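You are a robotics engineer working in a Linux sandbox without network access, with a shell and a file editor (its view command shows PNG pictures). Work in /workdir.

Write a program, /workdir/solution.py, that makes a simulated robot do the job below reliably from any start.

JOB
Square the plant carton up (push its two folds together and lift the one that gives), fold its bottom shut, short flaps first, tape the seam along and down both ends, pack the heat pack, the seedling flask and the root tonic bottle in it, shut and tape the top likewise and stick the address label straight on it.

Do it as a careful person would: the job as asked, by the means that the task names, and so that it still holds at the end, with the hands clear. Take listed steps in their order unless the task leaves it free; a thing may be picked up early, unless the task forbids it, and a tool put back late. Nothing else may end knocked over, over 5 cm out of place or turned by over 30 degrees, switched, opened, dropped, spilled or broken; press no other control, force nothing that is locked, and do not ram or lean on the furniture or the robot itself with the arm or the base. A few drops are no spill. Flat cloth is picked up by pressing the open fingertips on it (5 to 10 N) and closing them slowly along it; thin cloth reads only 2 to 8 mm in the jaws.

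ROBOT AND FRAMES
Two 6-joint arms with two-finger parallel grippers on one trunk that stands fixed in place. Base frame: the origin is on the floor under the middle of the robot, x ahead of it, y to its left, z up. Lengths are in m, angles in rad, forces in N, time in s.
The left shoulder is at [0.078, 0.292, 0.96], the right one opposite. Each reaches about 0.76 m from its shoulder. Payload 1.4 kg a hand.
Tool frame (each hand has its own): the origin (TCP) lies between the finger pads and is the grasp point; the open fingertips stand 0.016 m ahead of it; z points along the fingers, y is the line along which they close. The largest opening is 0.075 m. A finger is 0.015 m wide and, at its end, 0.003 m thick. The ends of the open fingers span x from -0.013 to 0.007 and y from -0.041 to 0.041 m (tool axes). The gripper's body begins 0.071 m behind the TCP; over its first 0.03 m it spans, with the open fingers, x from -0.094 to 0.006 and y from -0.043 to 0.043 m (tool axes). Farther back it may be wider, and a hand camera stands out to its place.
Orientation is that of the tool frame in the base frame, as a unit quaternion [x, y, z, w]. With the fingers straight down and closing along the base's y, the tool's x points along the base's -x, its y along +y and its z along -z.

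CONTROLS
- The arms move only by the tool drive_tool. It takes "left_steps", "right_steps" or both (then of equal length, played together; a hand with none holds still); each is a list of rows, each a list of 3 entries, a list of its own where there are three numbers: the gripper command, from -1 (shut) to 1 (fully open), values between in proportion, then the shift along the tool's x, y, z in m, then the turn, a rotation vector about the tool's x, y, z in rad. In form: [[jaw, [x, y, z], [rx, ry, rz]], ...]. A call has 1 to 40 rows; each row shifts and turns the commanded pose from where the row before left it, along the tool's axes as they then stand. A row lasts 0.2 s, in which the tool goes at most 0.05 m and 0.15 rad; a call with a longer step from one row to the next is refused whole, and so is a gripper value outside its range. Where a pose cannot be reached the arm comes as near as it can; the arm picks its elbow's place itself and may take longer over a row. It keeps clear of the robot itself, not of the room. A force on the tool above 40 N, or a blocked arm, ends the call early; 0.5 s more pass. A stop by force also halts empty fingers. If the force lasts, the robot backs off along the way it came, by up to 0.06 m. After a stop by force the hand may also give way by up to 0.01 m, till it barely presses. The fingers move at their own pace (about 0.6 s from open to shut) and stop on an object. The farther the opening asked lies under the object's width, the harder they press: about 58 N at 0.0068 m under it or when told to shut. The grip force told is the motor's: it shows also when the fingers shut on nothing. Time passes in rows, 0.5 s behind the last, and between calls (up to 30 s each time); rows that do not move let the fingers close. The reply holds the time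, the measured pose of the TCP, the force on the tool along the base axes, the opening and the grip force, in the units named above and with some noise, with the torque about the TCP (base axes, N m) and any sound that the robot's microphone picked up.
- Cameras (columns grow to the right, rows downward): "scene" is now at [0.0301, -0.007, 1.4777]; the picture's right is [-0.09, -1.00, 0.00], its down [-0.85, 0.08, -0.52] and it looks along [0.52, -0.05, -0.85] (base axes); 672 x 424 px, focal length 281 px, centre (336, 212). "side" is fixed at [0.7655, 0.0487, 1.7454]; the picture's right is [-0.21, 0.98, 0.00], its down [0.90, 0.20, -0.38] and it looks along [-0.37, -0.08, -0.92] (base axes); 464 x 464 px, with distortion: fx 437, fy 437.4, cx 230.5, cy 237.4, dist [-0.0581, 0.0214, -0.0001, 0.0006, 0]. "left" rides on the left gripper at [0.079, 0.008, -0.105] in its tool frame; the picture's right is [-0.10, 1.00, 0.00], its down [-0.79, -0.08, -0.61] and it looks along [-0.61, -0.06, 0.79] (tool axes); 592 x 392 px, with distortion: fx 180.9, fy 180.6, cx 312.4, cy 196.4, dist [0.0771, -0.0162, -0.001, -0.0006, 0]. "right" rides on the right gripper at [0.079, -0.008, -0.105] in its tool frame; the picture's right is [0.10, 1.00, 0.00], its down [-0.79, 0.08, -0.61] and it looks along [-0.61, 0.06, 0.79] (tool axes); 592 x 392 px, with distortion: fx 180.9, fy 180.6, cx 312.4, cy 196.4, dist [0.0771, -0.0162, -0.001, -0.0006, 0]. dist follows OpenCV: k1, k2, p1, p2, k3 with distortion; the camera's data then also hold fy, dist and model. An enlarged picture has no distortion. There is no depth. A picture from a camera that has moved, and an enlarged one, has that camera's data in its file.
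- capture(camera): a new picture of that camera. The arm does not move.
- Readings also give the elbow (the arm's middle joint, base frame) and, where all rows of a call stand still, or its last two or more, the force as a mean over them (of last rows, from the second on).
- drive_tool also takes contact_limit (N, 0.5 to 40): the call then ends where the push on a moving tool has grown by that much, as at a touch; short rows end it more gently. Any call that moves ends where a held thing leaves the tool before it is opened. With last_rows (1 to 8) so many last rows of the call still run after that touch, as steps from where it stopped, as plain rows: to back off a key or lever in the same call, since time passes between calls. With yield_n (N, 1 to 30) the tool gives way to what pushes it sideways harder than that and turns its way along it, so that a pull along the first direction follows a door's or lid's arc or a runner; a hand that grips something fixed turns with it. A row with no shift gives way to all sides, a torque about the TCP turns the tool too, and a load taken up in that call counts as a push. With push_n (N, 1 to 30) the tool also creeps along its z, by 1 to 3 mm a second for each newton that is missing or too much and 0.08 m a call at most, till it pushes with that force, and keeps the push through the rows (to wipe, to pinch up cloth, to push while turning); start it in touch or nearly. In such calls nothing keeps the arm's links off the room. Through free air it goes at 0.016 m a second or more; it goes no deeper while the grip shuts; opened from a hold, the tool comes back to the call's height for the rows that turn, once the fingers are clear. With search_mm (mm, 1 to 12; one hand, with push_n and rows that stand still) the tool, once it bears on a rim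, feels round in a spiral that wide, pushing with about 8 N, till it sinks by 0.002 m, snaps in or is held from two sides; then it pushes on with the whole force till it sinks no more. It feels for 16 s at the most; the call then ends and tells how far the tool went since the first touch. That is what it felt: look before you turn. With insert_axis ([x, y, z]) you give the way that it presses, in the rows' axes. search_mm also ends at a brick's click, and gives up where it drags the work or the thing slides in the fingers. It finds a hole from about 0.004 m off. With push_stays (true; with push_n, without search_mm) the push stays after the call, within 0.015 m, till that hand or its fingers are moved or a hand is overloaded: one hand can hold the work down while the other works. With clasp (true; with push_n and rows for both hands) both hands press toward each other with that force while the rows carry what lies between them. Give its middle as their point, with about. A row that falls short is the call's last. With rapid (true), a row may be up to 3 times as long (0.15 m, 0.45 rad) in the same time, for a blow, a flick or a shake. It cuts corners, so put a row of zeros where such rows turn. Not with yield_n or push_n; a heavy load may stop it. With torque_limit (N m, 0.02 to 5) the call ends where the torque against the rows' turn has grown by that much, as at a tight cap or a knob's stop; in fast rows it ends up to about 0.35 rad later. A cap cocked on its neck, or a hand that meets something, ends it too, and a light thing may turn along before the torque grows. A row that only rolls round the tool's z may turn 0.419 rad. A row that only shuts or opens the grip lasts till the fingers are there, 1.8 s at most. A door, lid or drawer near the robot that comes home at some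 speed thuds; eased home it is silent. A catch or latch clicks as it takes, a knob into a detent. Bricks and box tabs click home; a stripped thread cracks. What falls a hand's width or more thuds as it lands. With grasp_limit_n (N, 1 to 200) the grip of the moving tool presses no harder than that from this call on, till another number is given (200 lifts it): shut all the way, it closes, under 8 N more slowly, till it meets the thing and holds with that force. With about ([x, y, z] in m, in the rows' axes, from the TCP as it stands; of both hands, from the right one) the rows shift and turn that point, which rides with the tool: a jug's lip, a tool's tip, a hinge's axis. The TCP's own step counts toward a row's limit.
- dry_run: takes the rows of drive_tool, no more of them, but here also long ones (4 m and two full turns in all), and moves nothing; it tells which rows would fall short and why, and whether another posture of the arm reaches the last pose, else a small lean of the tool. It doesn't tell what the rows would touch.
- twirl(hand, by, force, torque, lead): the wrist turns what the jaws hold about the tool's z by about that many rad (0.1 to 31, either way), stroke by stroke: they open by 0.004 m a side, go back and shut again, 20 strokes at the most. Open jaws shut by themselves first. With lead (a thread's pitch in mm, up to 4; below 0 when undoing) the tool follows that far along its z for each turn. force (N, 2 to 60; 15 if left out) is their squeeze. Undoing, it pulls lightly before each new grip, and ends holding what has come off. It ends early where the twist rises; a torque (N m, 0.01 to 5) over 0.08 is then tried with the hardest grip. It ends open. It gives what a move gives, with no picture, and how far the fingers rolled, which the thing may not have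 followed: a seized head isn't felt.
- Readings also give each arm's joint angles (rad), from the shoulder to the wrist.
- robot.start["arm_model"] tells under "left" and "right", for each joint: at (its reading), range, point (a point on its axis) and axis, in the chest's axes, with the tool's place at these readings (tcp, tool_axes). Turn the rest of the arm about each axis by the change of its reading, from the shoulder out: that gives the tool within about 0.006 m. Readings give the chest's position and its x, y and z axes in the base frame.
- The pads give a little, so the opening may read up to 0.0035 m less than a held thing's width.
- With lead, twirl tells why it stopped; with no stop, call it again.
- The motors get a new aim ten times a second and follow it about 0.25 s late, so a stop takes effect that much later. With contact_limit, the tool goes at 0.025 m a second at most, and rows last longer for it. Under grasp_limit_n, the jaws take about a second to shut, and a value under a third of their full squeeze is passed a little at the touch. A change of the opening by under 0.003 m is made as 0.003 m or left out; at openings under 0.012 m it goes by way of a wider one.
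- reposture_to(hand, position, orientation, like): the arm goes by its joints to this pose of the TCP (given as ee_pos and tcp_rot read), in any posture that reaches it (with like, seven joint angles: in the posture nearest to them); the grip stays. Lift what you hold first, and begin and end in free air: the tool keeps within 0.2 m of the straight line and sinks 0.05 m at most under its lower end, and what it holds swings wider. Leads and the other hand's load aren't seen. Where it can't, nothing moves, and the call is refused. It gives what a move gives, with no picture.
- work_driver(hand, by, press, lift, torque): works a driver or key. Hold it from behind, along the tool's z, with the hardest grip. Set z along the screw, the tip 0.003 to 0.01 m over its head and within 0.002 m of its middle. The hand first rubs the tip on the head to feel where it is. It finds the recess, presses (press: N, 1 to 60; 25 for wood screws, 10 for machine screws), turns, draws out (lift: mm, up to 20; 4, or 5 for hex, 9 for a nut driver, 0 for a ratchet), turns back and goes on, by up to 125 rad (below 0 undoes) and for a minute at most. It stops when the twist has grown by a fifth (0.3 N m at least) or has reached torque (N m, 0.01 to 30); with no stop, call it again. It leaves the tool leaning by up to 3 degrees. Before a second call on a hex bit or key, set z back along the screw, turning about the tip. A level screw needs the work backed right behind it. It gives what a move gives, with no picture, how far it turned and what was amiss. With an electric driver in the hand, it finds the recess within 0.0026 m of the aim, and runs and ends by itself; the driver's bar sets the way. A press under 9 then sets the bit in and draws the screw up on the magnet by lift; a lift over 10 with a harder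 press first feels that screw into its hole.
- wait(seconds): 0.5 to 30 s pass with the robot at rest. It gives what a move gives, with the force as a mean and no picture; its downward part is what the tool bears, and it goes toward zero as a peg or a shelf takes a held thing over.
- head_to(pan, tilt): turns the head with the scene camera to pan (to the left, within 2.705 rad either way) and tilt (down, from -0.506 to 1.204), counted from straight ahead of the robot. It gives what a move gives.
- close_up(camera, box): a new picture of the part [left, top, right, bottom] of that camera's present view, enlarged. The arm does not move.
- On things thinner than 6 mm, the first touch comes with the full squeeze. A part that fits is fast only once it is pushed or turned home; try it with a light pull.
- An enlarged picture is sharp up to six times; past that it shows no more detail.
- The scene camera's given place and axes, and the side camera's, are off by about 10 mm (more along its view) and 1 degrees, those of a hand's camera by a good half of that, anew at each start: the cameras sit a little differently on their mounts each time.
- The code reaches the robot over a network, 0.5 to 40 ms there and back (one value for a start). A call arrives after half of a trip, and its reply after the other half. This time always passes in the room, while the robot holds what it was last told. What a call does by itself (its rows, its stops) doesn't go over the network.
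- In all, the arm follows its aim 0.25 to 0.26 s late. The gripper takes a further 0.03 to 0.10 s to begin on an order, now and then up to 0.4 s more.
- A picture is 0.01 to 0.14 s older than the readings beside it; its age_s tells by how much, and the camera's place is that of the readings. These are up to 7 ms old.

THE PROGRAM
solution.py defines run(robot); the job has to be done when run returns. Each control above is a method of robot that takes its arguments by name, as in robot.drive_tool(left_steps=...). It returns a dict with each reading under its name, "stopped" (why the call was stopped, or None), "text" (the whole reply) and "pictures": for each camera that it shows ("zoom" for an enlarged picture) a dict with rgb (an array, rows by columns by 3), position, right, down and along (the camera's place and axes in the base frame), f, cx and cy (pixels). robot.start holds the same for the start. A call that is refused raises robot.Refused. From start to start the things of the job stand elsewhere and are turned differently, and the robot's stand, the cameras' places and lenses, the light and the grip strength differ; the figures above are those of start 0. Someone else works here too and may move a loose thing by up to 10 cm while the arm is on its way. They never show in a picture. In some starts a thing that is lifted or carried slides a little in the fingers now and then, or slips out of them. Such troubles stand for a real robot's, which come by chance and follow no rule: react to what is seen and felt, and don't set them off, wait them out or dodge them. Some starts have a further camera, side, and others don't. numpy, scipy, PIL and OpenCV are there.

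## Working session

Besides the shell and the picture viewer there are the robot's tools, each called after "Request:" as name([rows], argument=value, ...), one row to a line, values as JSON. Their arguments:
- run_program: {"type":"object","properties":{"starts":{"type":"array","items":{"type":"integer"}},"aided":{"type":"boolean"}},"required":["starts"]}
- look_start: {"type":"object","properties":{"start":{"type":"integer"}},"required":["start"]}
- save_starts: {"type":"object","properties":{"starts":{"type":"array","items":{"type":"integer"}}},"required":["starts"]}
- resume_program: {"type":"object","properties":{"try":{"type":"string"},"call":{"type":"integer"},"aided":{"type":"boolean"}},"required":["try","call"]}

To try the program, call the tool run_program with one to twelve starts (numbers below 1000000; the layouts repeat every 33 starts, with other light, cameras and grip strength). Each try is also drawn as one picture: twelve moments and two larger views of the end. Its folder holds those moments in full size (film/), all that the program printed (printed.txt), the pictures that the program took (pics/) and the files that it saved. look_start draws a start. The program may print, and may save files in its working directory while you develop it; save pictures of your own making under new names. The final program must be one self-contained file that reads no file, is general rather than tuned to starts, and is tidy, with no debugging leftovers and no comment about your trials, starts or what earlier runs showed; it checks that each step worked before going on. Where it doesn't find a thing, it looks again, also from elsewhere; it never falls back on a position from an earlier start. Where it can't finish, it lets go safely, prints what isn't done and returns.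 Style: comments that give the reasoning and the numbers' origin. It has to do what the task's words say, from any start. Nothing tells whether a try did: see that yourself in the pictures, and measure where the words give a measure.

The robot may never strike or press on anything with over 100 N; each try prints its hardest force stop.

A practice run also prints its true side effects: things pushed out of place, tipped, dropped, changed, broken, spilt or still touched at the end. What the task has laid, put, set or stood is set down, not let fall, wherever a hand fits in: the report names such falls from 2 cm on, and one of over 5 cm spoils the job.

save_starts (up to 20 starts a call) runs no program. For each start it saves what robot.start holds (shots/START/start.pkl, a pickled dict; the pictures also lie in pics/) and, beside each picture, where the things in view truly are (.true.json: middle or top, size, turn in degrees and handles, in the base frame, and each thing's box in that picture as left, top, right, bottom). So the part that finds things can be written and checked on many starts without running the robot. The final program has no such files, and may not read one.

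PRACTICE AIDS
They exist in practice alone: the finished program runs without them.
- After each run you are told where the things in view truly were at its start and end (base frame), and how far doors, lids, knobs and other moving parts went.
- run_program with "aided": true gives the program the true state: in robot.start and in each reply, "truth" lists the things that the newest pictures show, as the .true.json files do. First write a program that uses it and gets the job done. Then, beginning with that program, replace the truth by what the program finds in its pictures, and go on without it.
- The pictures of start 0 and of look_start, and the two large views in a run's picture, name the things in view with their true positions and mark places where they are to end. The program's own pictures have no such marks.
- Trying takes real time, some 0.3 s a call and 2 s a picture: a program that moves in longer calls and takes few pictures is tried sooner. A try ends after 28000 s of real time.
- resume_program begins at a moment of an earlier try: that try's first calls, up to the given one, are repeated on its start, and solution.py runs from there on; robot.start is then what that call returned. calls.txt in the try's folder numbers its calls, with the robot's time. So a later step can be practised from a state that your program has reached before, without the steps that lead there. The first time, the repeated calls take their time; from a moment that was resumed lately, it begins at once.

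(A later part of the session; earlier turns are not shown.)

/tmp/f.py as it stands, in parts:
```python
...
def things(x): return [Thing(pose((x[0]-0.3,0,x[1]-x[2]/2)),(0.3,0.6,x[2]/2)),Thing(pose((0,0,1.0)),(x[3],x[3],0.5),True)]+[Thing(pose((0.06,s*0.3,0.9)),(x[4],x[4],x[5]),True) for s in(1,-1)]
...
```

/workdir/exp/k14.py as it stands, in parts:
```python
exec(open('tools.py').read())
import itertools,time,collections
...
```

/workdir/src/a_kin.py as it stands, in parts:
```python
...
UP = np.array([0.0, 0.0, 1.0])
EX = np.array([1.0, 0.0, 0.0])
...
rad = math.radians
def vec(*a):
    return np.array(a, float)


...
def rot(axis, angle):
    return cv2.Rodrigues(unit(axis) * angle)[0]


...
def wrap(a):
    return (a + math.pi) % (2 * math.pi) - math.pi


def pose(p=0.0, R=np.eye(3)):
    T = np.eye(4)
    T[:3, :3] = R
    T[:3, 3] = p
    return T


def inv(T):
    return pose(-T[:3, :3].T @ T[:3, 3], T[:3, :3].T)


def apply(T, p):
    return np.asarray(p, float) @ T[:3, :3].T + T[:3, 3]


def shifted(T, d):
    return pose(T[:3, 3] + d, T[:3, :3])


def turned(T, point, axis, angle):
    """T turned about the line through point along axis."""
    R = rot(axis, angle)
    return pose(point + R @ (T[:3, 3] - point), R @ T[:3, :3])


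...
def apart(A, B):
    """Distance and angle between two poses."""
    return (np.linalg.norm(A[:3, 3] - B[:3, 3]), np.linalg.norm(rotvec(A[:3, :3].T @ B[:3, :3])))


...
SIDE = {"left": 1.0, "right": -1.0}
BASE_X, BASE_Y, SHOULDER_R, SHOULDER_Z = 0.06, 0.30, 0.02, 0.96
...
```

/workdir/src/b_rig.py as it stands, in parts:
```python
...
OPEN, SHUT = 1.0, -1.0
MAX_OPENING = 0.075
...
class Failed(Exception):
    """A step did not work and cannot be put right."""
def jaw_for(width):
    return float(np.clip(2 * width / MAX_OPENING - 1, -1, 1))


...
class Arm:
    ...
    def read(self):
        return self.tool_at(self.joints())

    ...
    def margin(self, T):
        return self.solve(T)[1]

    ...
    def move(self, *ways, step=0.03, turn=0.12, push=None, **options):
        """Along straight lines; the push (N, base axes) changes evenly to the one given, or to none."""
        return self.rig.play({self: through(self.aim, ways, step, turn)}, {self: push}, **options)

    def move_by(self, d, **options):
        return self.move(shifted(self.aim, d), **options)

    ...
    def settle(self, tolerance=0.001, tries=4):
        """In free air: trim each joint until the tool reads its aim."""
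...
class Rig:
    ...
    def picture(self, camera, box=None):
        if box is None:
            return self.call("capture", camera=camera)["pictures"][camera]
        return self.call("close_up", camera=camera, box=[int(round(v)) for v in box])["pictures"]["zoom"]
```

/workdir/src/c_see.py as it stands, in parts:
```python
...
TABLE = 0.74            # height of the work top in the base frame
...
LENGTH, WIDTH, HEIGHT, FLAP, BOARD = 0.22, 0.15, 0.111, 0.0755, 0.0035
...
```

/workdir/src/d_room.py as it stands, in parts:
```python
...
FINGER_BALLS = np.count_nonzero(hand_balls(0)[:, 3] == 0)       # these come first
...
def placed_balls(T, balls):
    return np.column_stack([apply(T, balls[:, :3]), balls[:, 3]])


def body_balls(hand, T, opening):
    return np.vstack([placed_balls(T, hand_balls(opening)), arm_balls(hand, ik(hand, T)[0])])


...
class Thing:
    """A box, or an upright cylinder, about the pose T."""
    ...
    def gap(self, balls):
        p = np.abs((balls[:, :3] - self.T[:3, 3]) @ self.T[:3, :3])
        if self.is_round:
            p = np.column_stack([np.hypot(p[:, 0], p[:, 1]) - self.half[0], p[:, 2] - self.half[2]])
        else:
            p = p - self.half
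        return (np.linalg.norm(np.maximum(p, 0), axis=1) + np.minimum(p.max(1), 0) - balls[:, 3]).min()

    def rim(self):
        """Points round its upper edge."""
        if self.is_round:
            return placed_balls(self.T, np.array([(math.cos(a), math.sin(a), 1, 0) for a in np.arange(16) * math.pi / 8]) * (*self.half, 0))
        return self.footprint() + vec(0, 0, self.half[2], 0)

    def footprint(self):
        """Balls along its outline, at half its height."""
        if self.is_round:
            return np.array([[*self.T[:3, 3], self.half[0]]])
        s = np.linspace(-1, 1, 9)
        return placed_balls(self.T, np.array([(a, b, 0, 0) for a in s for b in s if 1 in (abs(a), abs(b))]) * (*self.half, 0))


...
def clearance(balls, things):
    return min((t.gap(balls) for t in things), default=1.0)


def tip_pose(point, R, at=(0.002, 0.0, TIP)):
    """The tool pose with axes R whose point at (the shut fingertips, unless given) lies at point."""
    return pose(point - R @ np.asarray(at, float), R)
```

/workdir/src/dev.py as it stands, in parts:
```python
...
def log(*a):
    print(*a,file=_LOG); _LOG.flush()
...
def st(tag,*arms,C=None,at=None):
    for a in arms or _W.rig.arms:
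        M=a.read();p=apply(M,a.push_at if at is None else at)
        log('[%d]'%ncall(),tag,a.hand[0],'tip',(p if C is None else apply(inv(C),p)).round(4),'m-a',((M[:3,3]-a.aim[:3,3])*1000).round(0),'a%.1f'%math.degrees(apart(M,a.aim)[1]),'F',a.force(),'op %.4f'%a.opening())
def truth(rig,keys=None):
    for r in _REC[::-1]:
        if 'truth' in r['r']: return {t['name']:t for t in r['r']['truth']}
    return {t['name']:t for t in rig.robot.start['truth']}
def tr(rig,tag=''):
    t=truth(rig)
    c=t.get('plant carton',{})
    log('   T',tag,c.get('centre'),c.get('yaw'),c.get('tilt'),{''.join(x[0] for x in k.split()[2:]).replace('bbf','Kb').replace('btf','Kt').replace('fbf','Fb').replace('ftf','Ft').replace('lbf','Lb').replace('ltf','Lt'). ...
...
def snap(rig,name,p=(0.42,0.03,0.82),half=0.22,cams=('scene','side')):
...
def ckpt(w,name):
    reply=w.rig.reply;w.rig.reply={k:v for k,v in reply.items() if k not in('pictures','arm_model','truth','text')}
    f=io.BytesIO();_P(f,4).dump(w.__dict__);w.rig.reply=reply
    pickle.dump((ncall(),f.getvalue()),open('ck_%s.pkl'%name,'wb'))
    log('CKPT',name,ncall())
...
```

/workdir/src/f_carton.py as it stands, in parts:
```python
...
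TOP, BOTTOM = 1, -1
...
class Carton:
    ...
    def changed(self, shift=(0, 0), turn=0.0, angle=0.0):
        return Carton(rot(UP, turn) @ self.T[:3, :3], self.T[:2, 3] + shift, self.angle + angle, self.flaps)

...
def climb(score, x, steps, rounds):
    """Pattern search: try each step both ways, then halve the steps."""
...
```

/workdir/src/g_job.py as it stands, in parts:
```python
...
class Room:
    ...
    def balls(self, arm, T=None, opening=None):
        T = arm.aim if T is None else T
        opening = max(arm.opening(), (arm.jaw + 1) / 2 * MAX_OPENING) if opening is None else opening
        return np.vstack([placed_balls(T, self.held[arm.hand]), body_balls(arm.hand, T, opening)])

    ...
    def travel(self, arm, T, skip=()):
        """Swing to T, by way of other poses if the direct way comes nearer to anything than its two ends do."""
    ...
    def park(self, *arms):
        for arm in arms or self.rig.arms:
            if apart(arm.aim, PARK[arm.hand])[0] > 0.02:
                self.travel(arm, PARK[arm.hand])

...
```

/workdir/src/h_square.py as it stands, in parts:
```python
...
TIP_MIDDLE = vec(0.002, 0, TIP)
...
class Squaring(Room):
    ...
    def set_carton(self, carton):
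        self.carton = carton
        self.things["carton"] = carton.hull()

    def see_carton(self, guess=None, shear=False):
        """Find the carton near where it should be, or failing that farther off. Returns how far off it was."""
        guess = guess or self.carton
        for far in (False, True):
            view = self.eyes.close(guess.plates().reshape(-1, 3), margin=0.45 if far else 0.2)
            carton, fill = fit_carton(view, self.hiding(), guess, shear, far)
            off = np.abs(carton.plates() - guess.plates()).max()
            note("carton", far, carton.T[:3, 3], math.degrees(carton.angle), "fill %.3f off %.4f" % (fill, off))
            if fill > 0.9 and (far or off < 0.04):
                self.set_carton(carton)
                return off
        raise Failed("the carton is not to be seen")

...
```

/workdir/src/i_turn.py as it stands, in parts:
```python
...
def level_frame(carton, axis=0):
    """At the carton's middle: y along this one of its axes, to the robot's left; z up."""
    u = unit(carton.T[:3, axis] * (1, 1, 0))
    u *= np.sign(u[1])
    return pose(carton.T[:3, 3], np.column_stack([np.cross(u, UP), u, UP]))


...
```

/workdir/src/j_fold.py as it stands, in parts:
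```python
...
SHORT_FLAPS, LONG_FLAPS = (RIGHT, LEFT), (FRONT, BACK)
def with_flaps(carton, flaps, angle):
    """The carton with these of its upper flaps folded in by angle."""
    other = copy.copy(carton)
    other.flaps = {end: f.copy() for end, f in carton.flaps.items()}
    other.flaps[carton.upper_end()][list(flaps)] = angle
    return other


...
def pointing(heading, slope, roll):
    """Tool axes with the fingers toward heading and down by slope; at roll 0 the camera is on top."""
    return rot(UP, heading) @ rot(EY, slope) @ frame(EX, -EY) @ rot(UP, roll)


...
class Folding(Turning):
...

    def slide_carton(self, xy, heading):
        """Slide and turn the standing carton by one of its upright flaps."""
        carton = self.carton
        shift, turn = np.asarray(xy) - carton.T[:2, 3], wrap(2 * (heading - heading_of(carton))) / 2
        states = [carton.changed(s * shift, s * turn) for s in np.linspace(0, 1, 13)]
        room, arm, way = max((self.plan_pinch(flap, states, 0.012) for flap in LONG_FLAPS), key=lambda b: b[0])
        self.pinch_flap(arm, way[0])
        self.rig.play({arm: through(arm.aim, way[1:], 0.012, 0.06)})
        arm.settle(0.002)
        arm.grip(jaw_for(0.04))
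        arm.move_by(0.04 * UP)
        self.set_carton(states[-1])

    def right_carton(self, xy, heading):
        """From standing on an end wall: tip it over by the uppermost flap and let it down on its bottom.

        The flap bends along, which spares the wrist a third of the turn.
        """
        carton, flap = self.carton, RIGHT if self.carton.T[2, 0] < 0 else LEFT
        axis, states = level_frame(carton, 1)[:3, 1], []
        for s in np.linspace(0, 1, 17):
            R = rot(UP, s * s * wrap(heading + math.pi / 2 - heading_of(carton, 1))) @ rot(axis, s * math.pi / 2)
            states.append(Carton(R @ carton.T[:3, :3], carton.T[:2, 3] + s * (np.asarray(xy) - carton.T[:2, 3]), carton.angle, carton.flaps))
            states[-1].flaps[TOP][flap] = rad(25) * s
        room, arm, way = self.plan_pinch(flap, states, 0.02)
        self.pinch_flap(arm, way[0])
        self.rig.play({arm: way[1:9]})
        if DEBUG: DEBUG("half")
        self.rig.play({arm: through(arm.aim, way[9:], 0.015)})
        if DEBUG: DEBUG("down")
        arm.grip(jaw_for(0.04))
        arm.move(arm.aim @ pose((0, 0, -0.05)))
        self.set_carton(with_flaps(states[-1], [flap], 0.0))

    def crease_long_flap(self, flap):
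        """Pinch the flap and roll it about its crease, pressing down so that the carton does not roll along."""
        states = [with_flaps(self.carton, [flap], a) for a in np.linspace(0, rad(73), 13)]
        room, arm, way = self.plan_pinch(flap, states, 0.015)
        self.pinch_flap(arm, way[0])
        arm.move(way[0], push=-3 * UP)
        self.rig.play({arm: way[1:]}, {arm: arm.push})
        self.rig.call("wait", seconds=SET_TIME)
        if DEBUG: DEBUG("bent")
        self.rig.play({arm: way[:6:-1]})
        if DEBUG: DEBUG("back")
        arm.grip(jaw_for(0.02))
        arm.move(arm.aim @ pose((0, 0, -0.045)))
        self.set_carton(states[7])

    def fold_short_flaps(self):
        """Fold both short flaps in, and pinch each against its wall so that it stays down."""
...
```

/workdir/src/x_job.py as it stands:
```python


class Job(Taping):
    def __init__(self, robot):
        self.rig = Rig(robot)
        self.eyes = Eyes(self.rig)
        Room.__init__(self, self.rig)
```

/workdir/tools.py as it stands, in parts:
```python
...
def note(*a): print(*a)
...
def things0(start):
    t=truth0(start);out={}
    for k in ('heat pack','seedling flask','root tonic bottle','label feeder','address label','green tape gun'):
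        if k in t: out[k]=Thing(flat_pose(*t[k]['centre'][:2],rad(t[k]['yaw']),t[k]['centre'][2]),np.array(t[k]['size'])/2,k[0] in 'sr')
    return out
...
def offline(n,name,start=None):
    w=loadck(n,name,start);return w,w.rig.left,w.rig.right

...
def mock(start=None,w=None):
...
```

```bash
cd /workdir; cat > exp/k15.py <<'EOF'
exec(open('tools.py').read())
import itertools,time,collections
w0,L,R=offline(74,'upright');c0=w0.carton
for s in range(33):
  w=mock(s);w.things.pop('gun',0);L,R=w.rig.arms
  c=c0.changed(vec(0.46,0.01)-c0.T[:2,3],rad(-37)-math.atan2(c0.T[1,0],c0.T[0,0]));w.set_carton(c)
  t=w.things['heat pack'];p=t.T[:3,3];yaw=math.atan2(t.T[1,0],t.T[0,0]);rr=math.atan2(p[1]-0.3,p[0]-0.06)
  out=[]
  for arm in (L,R):
   for skews in ((0,),(-15,15),(-28,28)):
    best=(-1,)
    for end,sl,sk,off in itertools.product((0,math.pi),(75,65,55,45,38),skews,(0.03,0.015,0,-0.02)):
        h=yaw+end
        T=tip_pose(p+off*-vec(math.cos(h),math.sin(h),0)-0.005*UP,pointing(h+rad(sk),rad(sl),math.pi),TIP_MIDDLE)
        if arm.margin(T)<0.03: continue
        g=min(w.gap(arm,T,('arm','table','heat pack'),0.075),0.012)
        b=w.balls(arm,T,0.075)[FINGER_BALLS:];g=min(g,(b[:,2]-b[:,3]).min()-TABLE)
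        best=max(best,(round(g*1000),sl,off,sk))
    out.append(best)
    if best[0]>=8: break
   if best[0]>=8: break
  print(s,'r%.2f rel%.0f'%(math.hypot(p[0]-0.06,p[1]-0.3),math.degrees(wrap(2*(yaw-rr))/2)),out)
EOF
time python3 exp/k15.py
```

```text
0 r0.58 rel30 [(12, 65, 0.03, 0)]
1 r0.58 rel-73 [(-1,), (12, 45, 0.03, 15)]
2 r0.54 rel-38 [(12, 75, 0.03, 0)]
3 r0.58 rel30 [(10, 45, 0.015, 0)]
4 r0.64 rel17 [(1, 45, 0.03, 0), (9, 45, 0.03, -15)]
5 r0.56 rel-57 [(12, 65, 0.015, 0)]
6 r0.65 rel-19 [(12, 55, 0.03, 0)]
7 r0.48 rel-83 [(12, 45, 0.03, 0)]
8 r0.48 rel18 [(12, 75, 0.03, 0)]
9 r0.61 rel-88 [(-1,), (-1,), (0, 38, -0.02, 28), (-1,), (-1,), (-1,)]
10 r0.56 rel-34 [(12, 75, 0.03, 0)]
11 r0.57 rel-9 [(12, 65, 0, 0)]
12 r0.63 rel9 [(-1,), (6, 55, 0.03, 15), (12, 55, 0.015, -28)]
13 r0.61 rel-9 [(12, 65, 0.03, 0)]
14 r0.61 rel8 [(12, 65, 0.03, 0)]
15 r0.57 rel-4 [(12, 75, 0.03, 0)]
16 r0.51 rel13 [(12, 75, 0.03, 0)]
17 r0.54 rel69 [(12, 65, 0, 0)]
18 r0.53 rel-8 [(12, 75, 0.03, 0)]
19 r0.61 rel-3 [(12, 65, 0.03, 0)]
20 r0.47 rel85 [(12, 75, 0.03, 0)]
21 r0.50 rel17 [(12, 75, 0.03, 0)]
22 r0.49 rel-55 [(12, 75, 0.03, 0)]
23 r0.50 rel23 [(12, 75, 0.03, 0)]
24 r0.38 rel-84 [(3, 75, -0.02, 0), (7, 65, -0.02, 15), (12, 75, 0, 28)]
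25 r0.42 rel15 [(12, 75, 0, 0)]
26 r0.57 rel63 [(12, 45, 0.03, 0)]
27 r0.53 rel29 [(12, 75, 0.03, 0)]
28 r0.66 rel-90 [(-1,), (-1,), (-1,), (-1,), (-1,), (-1,)]
29 r0.52 rel2 [(12, 75, 0.03, 0)]
30 r0.56 rel-10 [(12, 75, 0.03, 0)]
31 r0.63 rel-62 [(-1,), (6, 45, 0.03, 15), (12, 45, 0.03, 28)]
32 r0.71 rel-46 [(-1,), (-1,), (0, 38, 0.03, 28), (-1,), (-1,), (-1,)]
real	0m2.911s
user	0m2.824s
sys	0m0.124s
```

```bash
cd /workdir; cat > exp/k16.py <<'EOF'
exec(open('tools.py').read())
w,L,R=offline(74,'upright');mock(w=w);c0=w.carton
psi=rad(-37)
c=c0.changed(vec(0.46,0.01)-c0.T[:2,3],psi-math.atan2(c0.T[1,0],c0.T[0,0]))
F=pose((*c.T[:2,3],TABLE+2*BOARD),rot(UP,psi))
def inside(b):
    p=apply(inv(F),b[:,:3]);g=np.minimum(LENGTH/2-np.abs(p[:,0]),WIDTH/2-np.abs(p[:,1]))-b[:,3]
    return np.where(p[:,2]+F[2,3]-b[:,3]<0.93,g,1).min()
box=np.array([(a,b,d,0) for a in(-.045,.045) for b in(-.025,.025) for d in(-.011,.011)])
rng=np.random.default_rng(0)
for along in (0.03,0.02):
 for maxroll in (0,8,15):
  def parts(x):
    px,py,yaw,roll,sl=x
    roll=np.clip(roll,-rad(maxroll),rad(maxroll))
    I=F@pose((px,py,0.011+0.025*abs(math.sin(roll))),rot(UP,yaw)@rot(EX,roll))
    T=I@tip_pose(vec(-along,0,-0.004),pointing(0,sl,math.pi),TIP_MIDDLE)
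    flat=Thing(F@pose((px,py,0.011),rot(UP,yaw)),(.045,.025,.011))
    rb=lambda x,y,r:flat.gap(np.array([[*apply(F,(x,y,0.011)),r]]))
    return vec(inside(w.balls(L,T,0.058)),inside(placed_balls(I,box)),rb(-0.002,0.039,0.0265),rb(-0.012,-0.042,0.019),L.margin(T)/8)
  best=max((climb(lambda x:parts(x).min()+0.02*parts(x)[:4].sum(),vec(0.06,-0.01,0,0,rad(75))+rng.normal(0,1,5)*(0.005,0.005,0.2,0.1,0.1),np.vstack([np.diag((0.004,0.004,0.08,0.08,0.08)),rng.normal(0,1,(12,5))*(0.003,0.003,0.05,0.05,0.05)]),4) for _ in range(4)),key=lambda r:r[1])[0]
  print(along,maxroll,(best[:2]*1000).round(),np.degrees(best[2:]).round(),(parts(best)*1000).round())
EOF
time python3 exp/k16.py; grep -n "^LENGTH\|^TABLE\|^FLAP\|^BOARD\|^FLAT_" src/*.py
```

```text
0.03 0 [ 61. -12.] [ 1.  9. 75.] [ 3.  4.  5. 10. 32.]
0.03 8 [ 62. -23.] [-0. -8. 75.] [ 3.  3. 15. 10. 32.]
0.03 15 [ 60. -28.] [  5. -15.  77.] [ 3.  3. 22.  8. 30.]
0.02 0 [ 61. -12.] [ 0. 12. 71.] [ 4.  4.  5.  9. 45.]
0.02 8 [ 58. -21.] [ -0. -11.  72.] [ 5.  7. 12.  6. 38.]
0.02 15 [ 58. -29.] [  0. -17.  72.] [ 5.  7. 19.  6. 38.]
src/c_see.py:4:TABLE = 0.74            # height of the work top in the base frame
src/c_see.py:141:LENGTH, WIDTH, HEIGHT, FLAP, BOARD = 0.22, 0.15, 0.111, 0.0755, 0.0035
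src/c_see.py:142:FLAT_HALF = ((HEIGHT + 2 * FLAP) / 2, (LENGTH + WIDTH) / 2)
src/c_see.py:143:FLAT_TOP = 0.0125
src/h_square.py:6:FLAT_ANGLE = rad(2)
real	0m17.055s
user	0m17.178s
sys	0m0.044s
```

```bash
cd /workdir; cat > src/l_pack.py <<'EOF'


# -------------------------------------------------------------------- packing
# Hand and camera together are 0.2 m long, and the carton 0.22 m. To reach its floor with the heat pack, the hand
# goes in lengthwise. Flask and bottle are tall enough for the camera to stay outside, over a long flap; they stand
# at mid-length, where the short flaps pass them by as they are creased.

HALF = {"heat pack": (0.045, 0.025, 0.011), "flask": (0.0265, 0.0265, 0.0395), "bottle": (0.019, 0.019, 0.041)}
ITEM_GRIP = 12          # N
PACKING_HEADING = rad(-37)      # of the carton's length: straight away from the left shoulder


def item_thing(name, T):
    return Thing(T, HALF[name], name != "heat pack")


def item_grip(name, slope, back, depth):
    """In the item's frame: the fingertips this far back from its middle and under its top."""
    return tip_pose(vec(-back, 0, HALF[name][2] - depth), pointing(0, rad(slope), math.pi), TIP_MIDDLE)


# For each item: the grip, the width in the jaws, and the item's place in a frame on the carton's floor.
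PACKING = {"heat pack": (item_grip("heat pack", 72, 0.02, 0.015), 0.05, pose((0.058, -0.02, 0.018), rot(EX, rad(-8)))),
           "flask": (item_grip("flask", 93, 0, 0.016), 0.053, pose((-0.002, 0.038, 0.040), rot(UP, rad(-90)))),
           "bottle": (item_grip("bottle", 90, 0, 0.013), 0.023, pose((-0.011, -0.04, 0.043), rot(UP, rad(90))))}


def lean_in(arm, T, point):
    """T, tipped about point toward the arm's shoulder by as little as brings it well within reach."""
    axis = np.cross(point - (BASE_X, SIDE[arm.hand] * BASE_Y, 0), UP)
    tipped = [turned(T, point, axis, a) for a in np.radians(np.arange(0, 42, 2))]
    return next((P for P in tipped if arm.margin(P) > 0.1), T)


class Packing(Taping):
    """The left hand puts the items in from above; those that stand too far off for that are fetched nearer first."""

    def floor(self):
        return shifted(level_frame(self.carton, 1), (TABLE + BOARD - self.carton.T[2, 3]) * UP)

    def room_at(self, arm, T, opening=MAX_OPENING):
        """The room at T and on the way up from it. The fingers alone may come close to the table."""
        if arm.margin(T) < 0.04:
            return -1.0
        body = self.balls(arm, T, opening)[len(self.held[arm.hand]) + FINGER_BALLS:]
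        return min((body[:, 2] - body[:, 3]).min() - TABLE,
                   *(self.gap(arm, P, ("table", "arm"), opening) for P in (T, self.above(arm, T, 0.03), self.above(arm, T, 0.06))))

    def above(self, arm, T, height):
        return lean_in(arm, shifted(T, height * UP), T[:3, 3] + height * UP)

    def plan_take(self, name, grips, skews=(0,)):
        """The room, the tool's pose and the grip for taking this item; of equal ones, the first grip."""
        arm, I, best = self.rig.left, self.things[name].T, (-1.0, None, None)
        turns = np.arange(0, 360, 12) if self.things[name].is_round else np.add.outer(skews, (0, 180)).ravel()
        for grip in grips:
            for turn in np.radians(turns):
                T = I @ pose(R=rot(UP, turn)) @ grip
                P = lean_in(arm, T, T[:3, 3])
                tilt = apart(P, T)[1]
                if tilt < rad(7):
                    best = max(best, (min(self.room_at(arm, P), 0.008) + 0.001 * min(arm.margin(P), 0.5) - 0.01 * tilt, P, grip), key=lambda b: b[0])
            if best[0] > 0.008:
                break
        return best

    def take(self, name, T, grip, width):
        arm = self.rig.left
        arm.jaw, arm.push_at = OPEN, TIP_MIDDLE
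        self.travel(arm, self.above(arm, T, 0.06))
        arm.move(self.above(arm, T, 0.03))
        arm.settle(0.002)
        arm.move(T, step=0.012)
        arm.settle()
        note("take", name, arm.grip(SHUT, ITEM_GRIP), width)
        thing = self.things.pop(name)
        self.held["left"] = placed_balls(inv(grip), item_thing(name, pose()).shell())
        arm.move(self.above(arm, T, 0.03), self.above(arm, T, 0.06), step=0.015)

    def set_down(self, name, I, grip, width, height):
        """Lower the item from this height to its place I, let go of it with little play, and rise again."""
        arm = self.rig.left
        way = [lean_in(arm, shifted(I @ grip, h * UP), I[:3, 3] + h * UP) for h in np.linspace(height, 0, 7)]
        self.travel(arm, way[0])
        arm.move(way[1])
        arm.settle(0.002)
        if DEBUG: DEBUG("over")
        arm.move(*way[2:], step=0.012)
        arm.settle(0.002, 2)
        arm.move_by(-0.002 * UP)
        if DEBUG: DEBUG("in")
        arm.grip(jaw_for(width + 0.009))
        self.held["left"] = np.zeros((0, 4))
        arm.move(*way[-2::-1], step=0.02)
        self.things[name] = item_thing(name, pose(I[:3, 3], rot(UP, math.atan2(I[1, 0], I[0, 0]))))

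    def fetch(self, name):
        """Stand the item on a free spot near enough for the packing grip."""
        arm, is_round = self.rig.left, self.things[name].is_round
        grips = [item_grip(name, slope, back, depth) for slope in (70, 60, 50, 42, 35)
                 for back, depth in (((0, 0.03), (0, 0.042)) if is_round else ((0.02, 0.016), (0, 0.016), (-0.02, 0.016)))]
        room, T, grip = self.plan_take(name, grips, (0, -12, 12))
        note("fetch", name, room)
        if room < 0.002:
            raise Failed("the %s cannot be reached" % name)
        others = [t for other, t in self.things.items() if other != name]
        spots = [pose((BASE_X + r * math.cos(a), BASE_Y + r * math.sin(a), TABLE + HALF[name][2]), rot(UP, a))
                 for r in (0.42, 0.39, 0.45, 0.36) for a in np.radians(np.arange(-20, 36, 5))]
        spots = [I for I in spots if I[0, 3] > self.table_edge + 0.06]
        I = max(spots, key=lambda I: min(0.03, clearance(placed_balls(I, item_thing(name, pose()).shell()), others) - 0.01,
                                         *(clearance(body_balls("left", I @ g, MAX_OPENING), others) for g in (grip, PACKING[name][0]))))
        width = 2 * HALF[name][1]
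        self.take(name, T, grip, width)
        self.set_down(name, I, grip, width, 0.06)

    def pack(self, name):
        grip, width, place = PACKING[name]
        room, T, _ = self.plan_take(name, [grip])
        note("pack", name, room)
        if room < 0.004:
            self.fetch(name)
            if DEBUG: DEBUG("fetched")
            room, T, _ = self.plan_take(name, [grip])
            note("pack", name, room)
        self.take(name, T, grip, width)
        self.set_down(name, self.floor() @ place, grip, width, 0.21)
        del self.things[name]
EOF
python3 - <<'EOF'
s=open('src/d_room.py').read()
s=s.replace('''    def footprint(self):''','''    def shell(self):
        """Points round its top, its middle and its foot."""
        top = self.rim() if self.is_round else self.rim()[::2]
        return np.vstack([top - vec(0, 0, s * self.half[2], 0) for s in (0, 1, 2)])

    def footprint(self):''')
open('src/d_room.py','w').write(s)
s=open('src/j_fold.py').read()
s=s.replace('''    def slide_carton''','''    def leave_flap(self, arm, carton, opening=0.04):
        """Let go, and draw the whole hand clear of the carton, which stands like this now."""
        arm.grip(jaw_for(opening))
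        self.set_carton(carton)
        way = [arm.aim @ pose((0, 0, -0.04))]
        while self.things["carton"].gap(self.balls(arm, way[-1])) < 0.02 and len(way) < 6:
            way.append(lean_in(arm, shifted(way[-1], 0.02 * UP), way[-1][:3, 3]))
        arm.move(*way, step=0.02)

    def slide_carton''')
s=s.replace('''        arm.grip(jaw_for(0.04))
        arm.move_by(0.04 * UP)
        self.set_carton(states[-1])''','''        self.leave_flap(arm, states[-1])''')
s=s.replace('''        arm.grip(jaw_for(0.04))
        arm.move(arm.aim @ pose((0, 0, -0.05)))
        self.set_carton(with_flaps(states[-1], [flap], 0.0))''','''        self.leave_flap(arm, with_flaps(states[-1], [flap], 0.0))''')
s=s.replace('''        arm.grip(jaw_for(0.02))
        arm.move(arm.aim @ pose((0, 0, -0.045)))
        self.set_carton(states[7])''','''        self.leave_flap(arm, states[7], 0.02)''')
s=s.replace('''            states[-1].flaps[TOP][flap] = rad(25) * s
''','''            states[-1].flaps[TOP][flap] = rad(20) * s
''')
open('src/j_fold.py','w').write(s)
EOF
sed -i 's/Job(Taping)/Job(Packing)/' src/x_job.py
cat > exp/e45.py <<'EOF'
def main(w):
    global DEBUG
    rig=w.rig;L,R=rig.arms;w.table_edge=0.3
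    def D(tag):
        rig.picture('scene');tr(rig,tag);st(tag,L)
        if 'MOCK' not in globals(): log({k[:4]:(t['centre'],t['tilt']) for k,t in truth(rig).items() if k in('heat pack','seedling flask','root tonic bottle')})
        if tag in('in','packed'): snap(rig,tag,p=(0.46,0,0.85),half=0.17,cams=('side','left') if tag=='in' else ('scene','side'))
    w.right_carton((0.46,0.01),PACKING_HEADING);w.park();w.see_carton();D('upright');ckpt(w,'upright')
    DEBUG=D
    for k in ('heat pack','flask','bottle'):
        w.pack(k);w.park();w.see_carton();ckpt(w,k[:4])
    D('packed')
EOF
./mockrun exp/e45.py 74 onend; ./mk exp/e45.py 74 onend
```

```text
pinch 1 left 10 -0.001
pinch 1 right 20 0.01
pinch 0.002 0.2
pack heat pack 0.007
take heat pack 0.0 0.05
pack flask 0.008
take flask 0.0 0.053
pack bottle -1.0
fetch bottle 0.008
take bottle 0.0 0.038
pack bottle 0.008
take bottle 0.0 0.023
WARN take:75 left heat pack -0.009; take:75 left flask -0.016; take:75 left bottle -0.016 rows 623
resume try runs/074_start17 call 389
```

Request:
resume_program(try="runs/074_start17", call=389, aided=true)

```text
start 17: the program ran to its end; ended at 798 s after 88 calls; force stops 0; side effects: none; picture: runs/075_start17/film.png
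truly, at the start (base frame, m): plant carton middle [0.467, 0.049, 0.742], turned -86.0 degrees; heat pack middle [0.593, 0.217, 0.751], turned 60.0 degrees; plant carton inside top [0.418, 0.046, 0.818], turned -86.0 degrees; seedling flask middle [0.442, 0.234, 0.779], turned 173.0 degrees; root tonic bottle middle [0.711, 0.214, 0.781], turned 143.0 degrees; address label middle [0.585, -0.263, 0.815], turned -128.0 degrees; plant carton back bottom flap middle [0.383, -0.106, 0.751], turned to 0.0 degrees (shut 90.0, open 0.0); plant carton front bottom flap middle [0.374, 0.044, 0.742], turned to 0.0 degrees (shut 90.0, open 0.0); plant carton left bottom flap middle [0.375, 0.079, 0.748], turned to 0.0 degrees (shut 90.0, open 0.0); plant carton back wall middle [0.477, -0.1, 0.751], turned to 178.0 degrees (shut 90.0, open 0.0); plant carton left wall middle [0.465, 0.085, 0.748], turned to 2.0 degrees (shut 90.0, open 0.0); plant carton back top flap middle [0.57, -0.094, 0.751], turned to 0.0 degrees (shut 90.0, open 0.0); plant carton front top flap middle [0.561, 0.055, 0.742], turned to 0.0 degrees (shut 90.0, open 0.0); plant carton left top flap middle [0.555, 0.09, 0.748], turned to 0.0 degrees (shut 90.0, open 0.0); green tape gun middle [0.517, 0.37, 0.769], turned 1.0 degrees
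truly, at the end (base frame, m): plant carton middle [0.488, 0.086, 0.797], turned -38.0 degrees; heat pack middle [0.48, -0.034, 0.758], turned -38.0 degrees; plant carton inside top [0.441, 0.025, 0.748], turned -38.0 degrees; seedling flask middle [0.462, 0.053, 0.783], turned 5.0 degrees; root tonic bottle middle [0.711, 0.214, 0.781], turned 143.0 degrees; address label middle [0.585, -0.263, 0.815], turned -128.0 degrees; green tape gun middle [0.278, 0.55, 0.769], turned -32.0 degrees; pot deck middle [0.518, -0.595, 0.754], turned -2.0 degrees; parts block middle [0.408, -0.82, 0.748], turned -90.0 degrees
truly, parts that move: plant carton back bottom flap turns from 90 (shut) to 0 (open) degrees: 0 at the start, 0 to 90.4 on the way, 90.3 at the end; plant carton front bottom flap turns from 90 (shut) to 0 (open) degrees: 0 at the start, 0 to 90.5 on the way, 90.4 at the end; plant carton left bottom flap turns from 90 (shut) to 0 (open) degrees: 0 at the start, 0 to 93.9 on the way, 91.1 at the end; plant carton back wall turns from 90 (shut) to 0 (open) degrees: 178 at the start, 91.3 to 178 on the way, 91.3 at the end; plant carton left wall turns from 90 (shut) to 0 (open) degrees: 2 at the start, 2 to 88.7 on the way, 88.7 at the end; plant carton back top flap turns from 90 (shut) to 0 (open) degrees: 0 at the start, 0 to 0.7 on the way, 0.7 at the end; plant carton front top flap turns from 90 (shut) to 0 (open) degrees: 0 at the start, 0 to 1 on the way, 0.8 at the end; plant carton left top flap turns from 90 (shut) to 0 (open) degrees: 0 at the start, 0 to 0.1 on the way, 0.1 at the end
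EXC n();ckpt(w,k[:4])
                       ~~~~~~~~~~~~^^
  File "solution.py", line 1136, in see_carton
    raise Failed("the carton is not to be seen")
<run_path>.Failed: the carton is not to be seen
```

```bash
cd /workdir; R=$(./last); sed -e "s/'[KFLR]b': [0-9.]*, //g; s/'[blr]w': [0-9.]*,\?//g" $R/log.txt | cut -c1-190; cat mont; ./mont 2 800 $R/s_*.png
```

```text
[389] pinch 1 left 10 -0.0006576840083478974
[389] pinch 1 right 20 0.010251117155570045
[392] pinch 0.0031 13.4
[398] carton False [0.4475 0.0306 0.7973] 89.99470929910474 fill 0.952 off 0.0260
   T upright [0.489, 0.088, 0.797] -40.0 90 {}
[399] upright l tip [0.2599 0.5507 0.9903] m-a [-0. -2. -3.] a0.4 F [1.  2.3 1.1] op 0.0347
{'heat': ([0.593, 0.226, 0.751], 0), 'seed': ([0.442, 0.234, 0.779], 0), 'root': ([0.711, 0.214, 0.781], 0)}
CKPT upright 399
[399] pack heat pack -0.0014343430678485263
[399] fetch heat pack 0.008202691442273138
[411] take heat pack 0.049 0.05
   T over [0.489, 0.088, 0.797] -40.0 90 {'Ft': 0.8, 'Lt': 0.1, }
[417] over l tip [0.5217 0.38   0.7952] m-a [-1. -2. -1.] a0.5 F [ 0.7 -1.2 -4.1] op 0.0490
{'heat': ([0.506, 0.372, 0.801], 1), 'seed': ([0.442, 0.234, 0.779], 0), 'root': ([0.711, 0.214, 0.781], 0)}
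   T in [0.489, 0.088, 0.797] -40.0 90 {'Ft': 0.8, 'Lt': 0.1, }
[420] in l tip [0.5217 0.3815 0.7451] m-a [-1. -0.  1.] a0.3 F [ 0.4 -0.6  1.5] op 0.0490
{'heat': ([0.507, 0.373, 0.751], 1), 'seed': ([0.442, 0.234, 0.779], 0), 'root': ([0.711, 0.214, 0.781], 0)}
   T fetched [0.489, 0.088, 0.797] -40.0 90 {'Ft': 0.8, 'Lt': 0.1, }
[425] fetched l tip [0.5231 0.3812 0.8028] m-a [ 0. -0. -3.] a0.4 F [-1.1 -1.7 -4. ] op 0.0592
{'heat': ([0.507, 0.373, 0.751], 0), 'seed': ([0.442, 0.234, 0.779], 0), 'root': ([0.711, 0.214, 0.781], 0)}
[425] pack heat pack 0.0085
[434] take heat pack 0.0493 0.05
   T over [0.489, 0.088, 0.797] -40.0 90 {'Kt': 0.7,  'Ft': 0.8, 'Lt': 0.1,  'Rt': 1.5, }
[439] over l tip [ 0.4638 -0.0085  0.9304] m-a [-0.  1. -1.] a0.6 F [-9.2  4.9 -3.7] op 0.0493
{'heat': ([0.476, -0.031, 0.935], 9), 'seed': ([0.442, 0.234, 0.779], 0), 'root': ([0.711, 0.214, 0.781], 0)}
   T in [0.49, 0.085, 0.797] -38.0 90 {'Kt': 0.7,  'Ft': 0.8,  'Rt': 0.5, }
[444] in l tip [ 0.4665 -0.011   0.7592] m-a [ 2. -2.  4.] a0.6 F [ 2.  -3.6  6. ] op 0.0490
{'heat': ([0.481, -0.032, 0.772], 21), 'seed': ([0.442, 0.234, 0.779], 0), 'root': ([0.711, 0.214, 0.781], 0)}
[450] carton False [0.4487 0.0269 0.7973] 89.99470929910474 fill 0.943 off 0.0092
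CKPT heat 450
[450] pack flask 0.0085
[458] take flask 0.052 0.053
   T over [0.488, 0.086, 0.797] -38.0 90 {'Kt': 0.7,  'Ft': 0.8, 'Lt': 0.1,  'Rt': 0.5, }
[466] over l tip [0.4649 0.0594 0.9793] m-a [-2. -1. -2.] a0.5 F [-6.2  5.4 -7. ] op 0.0520
{'heat': ([0.48, -0.034, 0.759], 0), 'seed': ([0.459, 0.055, 0.955], 10), 'root': ([0.711, 0.214, 0.781], 0)}
   T in [0.488, 0.086, 0.797] -38.0 90 {'Kt': 0.7,  'Ft': 0.8, 'Lt': 0.1,  }
[470] in l tip [0.4705 0.0569 0.8074] m-a [ 0. -1.  2.] a0.2 F [ 2.5 -2.2  4.6] op 0.0520
{'heat': ([0.48, -0.034, 0.759], 0), 'seed': ([0.462, 0.053, 0.783], 1), 'root': ([0.711, 0.214, 0.781], 0)}
[476] carton False [0.4475 0.0262 0.7973] 89.99470929910474 fill 0.885 off 0.0012
[477] carton True [0.4494 0.0269 0.7973] 89.99470929910474 fill 0.881 off 0.0006
Traceback (most recent call last):
  File "solution.py", line 1988, in run
    try: main(w)
         ~~~~^^^
  File "solution.py", line 2023, in main
    w.pack(k);w.park();w.see_carton();ckpt(w,k[:4])
                       ~~~~~~~~~~~~^^
  File "solution.py", line 1136, in see_carton
    raise Failed("the carton is not to be seen")
<run_path>.Failed: the carton is not to be seen

#!/usr/bin/env python3
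import sys,cv2,os,numpy as np
cv2.imwrite("/tmp/a.png",np.zeros((8,8,3),np.uint8))
n,W=int(sys.argv[1]),int(sys.argv[2]);ims=[]
for f in sys.argv[3:]:
    im=cv2.imread(f);im=cv2.resize(im,(W,im.shape[0]*W//im.shape[1]),interpolation=cv2.INTER_AREA)
    if not os.path.basename(f).startswith('s_'): cv2.putText(im,os.path.basename(f)[:-4],(3,14),0,0.5,(0,255,255),1)
    ims.append(im)
rows=[]
for i in range(0,len(ims),n):
    r=ims[i:i+n];H=max(a.shape[0] for a in r);row=np.zeros((H,W*min(n,len(ims)),3),np.uint8)
    for k,a in enumerate(r): row[:a.shape[0],k*W:(k+1)*W]=a
    rows.append(row)
cv2.imwrite('/tmp/a.png',np.vstack(rows))
```

View /tmp/a.png

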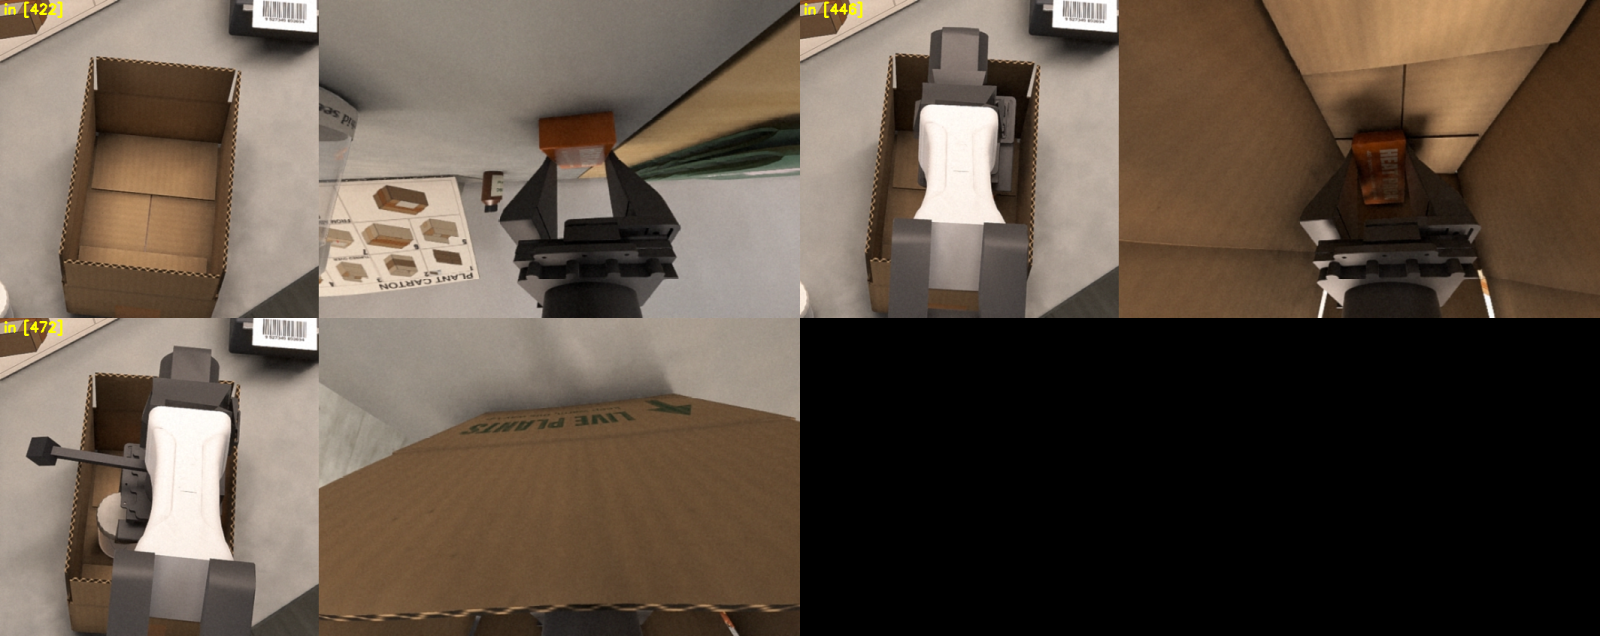

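```bash
cd /workdir; sed -i 's/if fill > 0.9 and/if fill > 0.8 and/' src/h_square.py; sed -i 's/rad(20) \* s/rad(24) * s/' src/j_fold.py
cat > exp/e46.py <<'EOF'
def main(w):
    global DEBUG
    rig=w.rig;L,R=rig.arms;w.table_edge=0.3
    def D(tag):
        rig.picture('scene');tr(rig,tag)
        if 'MOCK' not in globals(): log({k[:4]:(t['centre'],t['tilt']) for k,t in truth(rig).items() if k in('heat pack','seedling flask','root tonic bottle')})
        if tag in('packed','pinched','short','long','slid'): snap(rig,tag,p=(0.46,0,0.85),half=0.17)
    DEBUG=D
    for k in ('flask','bottle'):
        w.pack(k);w.park();w.see_carton();ckpt(w,k[:4])
    D('packed')
    w.slide_carton((0.48,0),math.pi/2);w.park();w.see_carton();D('at90');ckpt(w,'at90')
    w.fold_short_flaps();w.park();w.see_carton();D('short');ckpt(w,'short')
    w.slide_carton((0.46,0.01),rad(30));w.park();w.see_carton();D('slid');ckpt(w,'slid')
    for f in LONG_FLAPS: w.crease_long_flap(f);w.park();w.see_carton()
    D('long');ckpt(w,'long')
EOF
./mockrun exp/e46.py 75 heat; ./mk exp/e46.py 75 heat
cat > lg <<'EOF'
#!/bin/bash
R=$(./last); sed -e "s/'[blr]w': [0-9.]*,\?//g" $R/log.txt | cut -c1-${1:-190}
EOF
chmod +x lg
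```

```text
pack flask 0.008
take flask 0.0 0.053
pack bottle -1.0
fetch bottle 0.008
take bottle 0.0 0.038
pack bottle 0.008
take bottle 0.0 0.023
pinch 0 left 38 0.012
pinch 0 right 10 -0.115
pinch 2 left 0 0.02
pinch 2 right 10 0.01
pinch 0.002 0.1
pinch 0 left 22 -0.109
pinch 0 right 24 0.02
pinch 2 left 8 0.006
pinch 2 right 2 0.02
pinch 0.002 0.0
pinch 0 left 5 -0.011
pinch 0 right 36 0.003
pinch 0.002 0.0
pinch 2 left 43 -0.096
pinch 2 right 34 0.001
pinch 0.002 0.0
WARN take:75 left flask -0.016; take:75 left bottle -0.016; crease_long_flap:113 right margin 0.019; crease_long_flap:116 right margin 0.019 rows 877
resume try runs/075_start17 call 450
```

Request:
resume_program(try="runs/075_start17", call=450, aided=true)

```text
start 17: the program ran to its end; ended at 1010 s after 155 calls; force stops 0; side effects: none; picture: runs/076_start17/film.png
truly, at the start (base frame, m): plant carton middle [0.467, 0.049, 0.742], turned -86.0 degrees; heat pack middle [0.593, 0.217, 0.751], turned 60.0 degrees; plant carton inside top [0.418, 0.046, 0.818], turned -86.0 degrees; seedling flask middle [0.442, 0.234, 0.779], turned 173.0 degrees; root tonic bottle middle [0.711, 0.214, 0.781], turned 143.0 degrees; address label middle [0.585, -0.263, 0.815], turned -128.0 degrees; plant carton back bottom flap middle [0.383, -0.106, 0.751], turned to 0.0 degrees (shut 90.0, open 0.0); plant carton front bottom flap middle [0.374, 0.044, 0.742], turned to 0.0 degrees (shut 90.0, open 0.0); plant carton left bottom flap middle [0.375, 0.079, 0.748], turned to 0.0 degrees (shut 90.0, open 0.0); plant carton back wall middle [0.477, -0.1, 0.751], turned to 178.0 degrees (shut 90.0, open 0.0); plant carton left wall middle [0.465, 0.085, 0.748], turned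 to 2.0 degrees (shut 90.0, open 0.0); plant carton back top flap middle [0.57, -0.094, 0.751], turned to 0.0 degrees (shut 90.0, open 0.0); plant carton front top flap middle [0.561, 0.055, 0.742], turned to 0.0 degrees (shut 90.0, open 0.0); plant carton left top flap middle [0.555, 0.09, 0.748], turned to 0.0 degrees (shut 90.0, open 0.0); green tape gun middle [0.517, 0.37, 0.769], turned 1.0 degrees
truly, at the end (base frame, m): plant carton middle [0.502, -0.038, 0.797], turned -138.0 degrees; heat pack middle [0.386, -0.009, 0.758], turned -137.0 degrees; plant carton inside top [0.45, 0.019, 0.748], turned -138.0 degrees; seedling flask middle [0.481, -0.011, 0.783], turned -95.0 degrees; root tonic bottle middle [0.437, 0.046, 0.785], turned 41.0 degrees; address label middle [0.585, -0.263, 0.815], turned -128.0 degrees; green tape gun middle [0.278, 0.55, 0.769], turned -32.0 degrees; pot deck middle [0.518, -0.595, 0.754], turned -2.0 degrees; parts block middle [0.408, -0.82, 0.748], turned -90.0 degrees
truly, parts that move: plant carton back bottom flap turns from 90 (shut) to 0 (open) degrees: 0 at the start, 0 to 90.4 on the way, 90.2 at the end; plant carton front bottom flap turns from 90 (shut) to 0 (open) degrees: 0 at the start, 0 to 90.4 on the way, 90.2 at the end; plant carton left bottom flap turns from 90 (shut) to 0 (open) degrees: 0 at the start, 0 to 91.6 on the way, 90.6 at the end; plant carton back wall turns from 90 (shut) to 0 (open) degrees: 178 at the start, 91.3 to 178 on the way, 91.3 at the end; plant carton left wall turns from 90 (shut) to 0 (open) degrees: 2 at the start, 2 to 88.7 on the way, 88.7 at the end; plant carton back top flap turns from 90 (shut) to 0 (open) degrees: 0 at the start, -0.7 to 45.8 on the way, 23.2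 at the end; plant carton front top flap turns from 90 (shut) to 0 (open) degrees: 0 at the start, -0.8 to 72 on the way, 40.8 at the end; plant carton left top flap turns from 90 (shut) to 0 (open) degrees: 0 at the start, 0 to 155.8 on the way, 93.2 at the end
```

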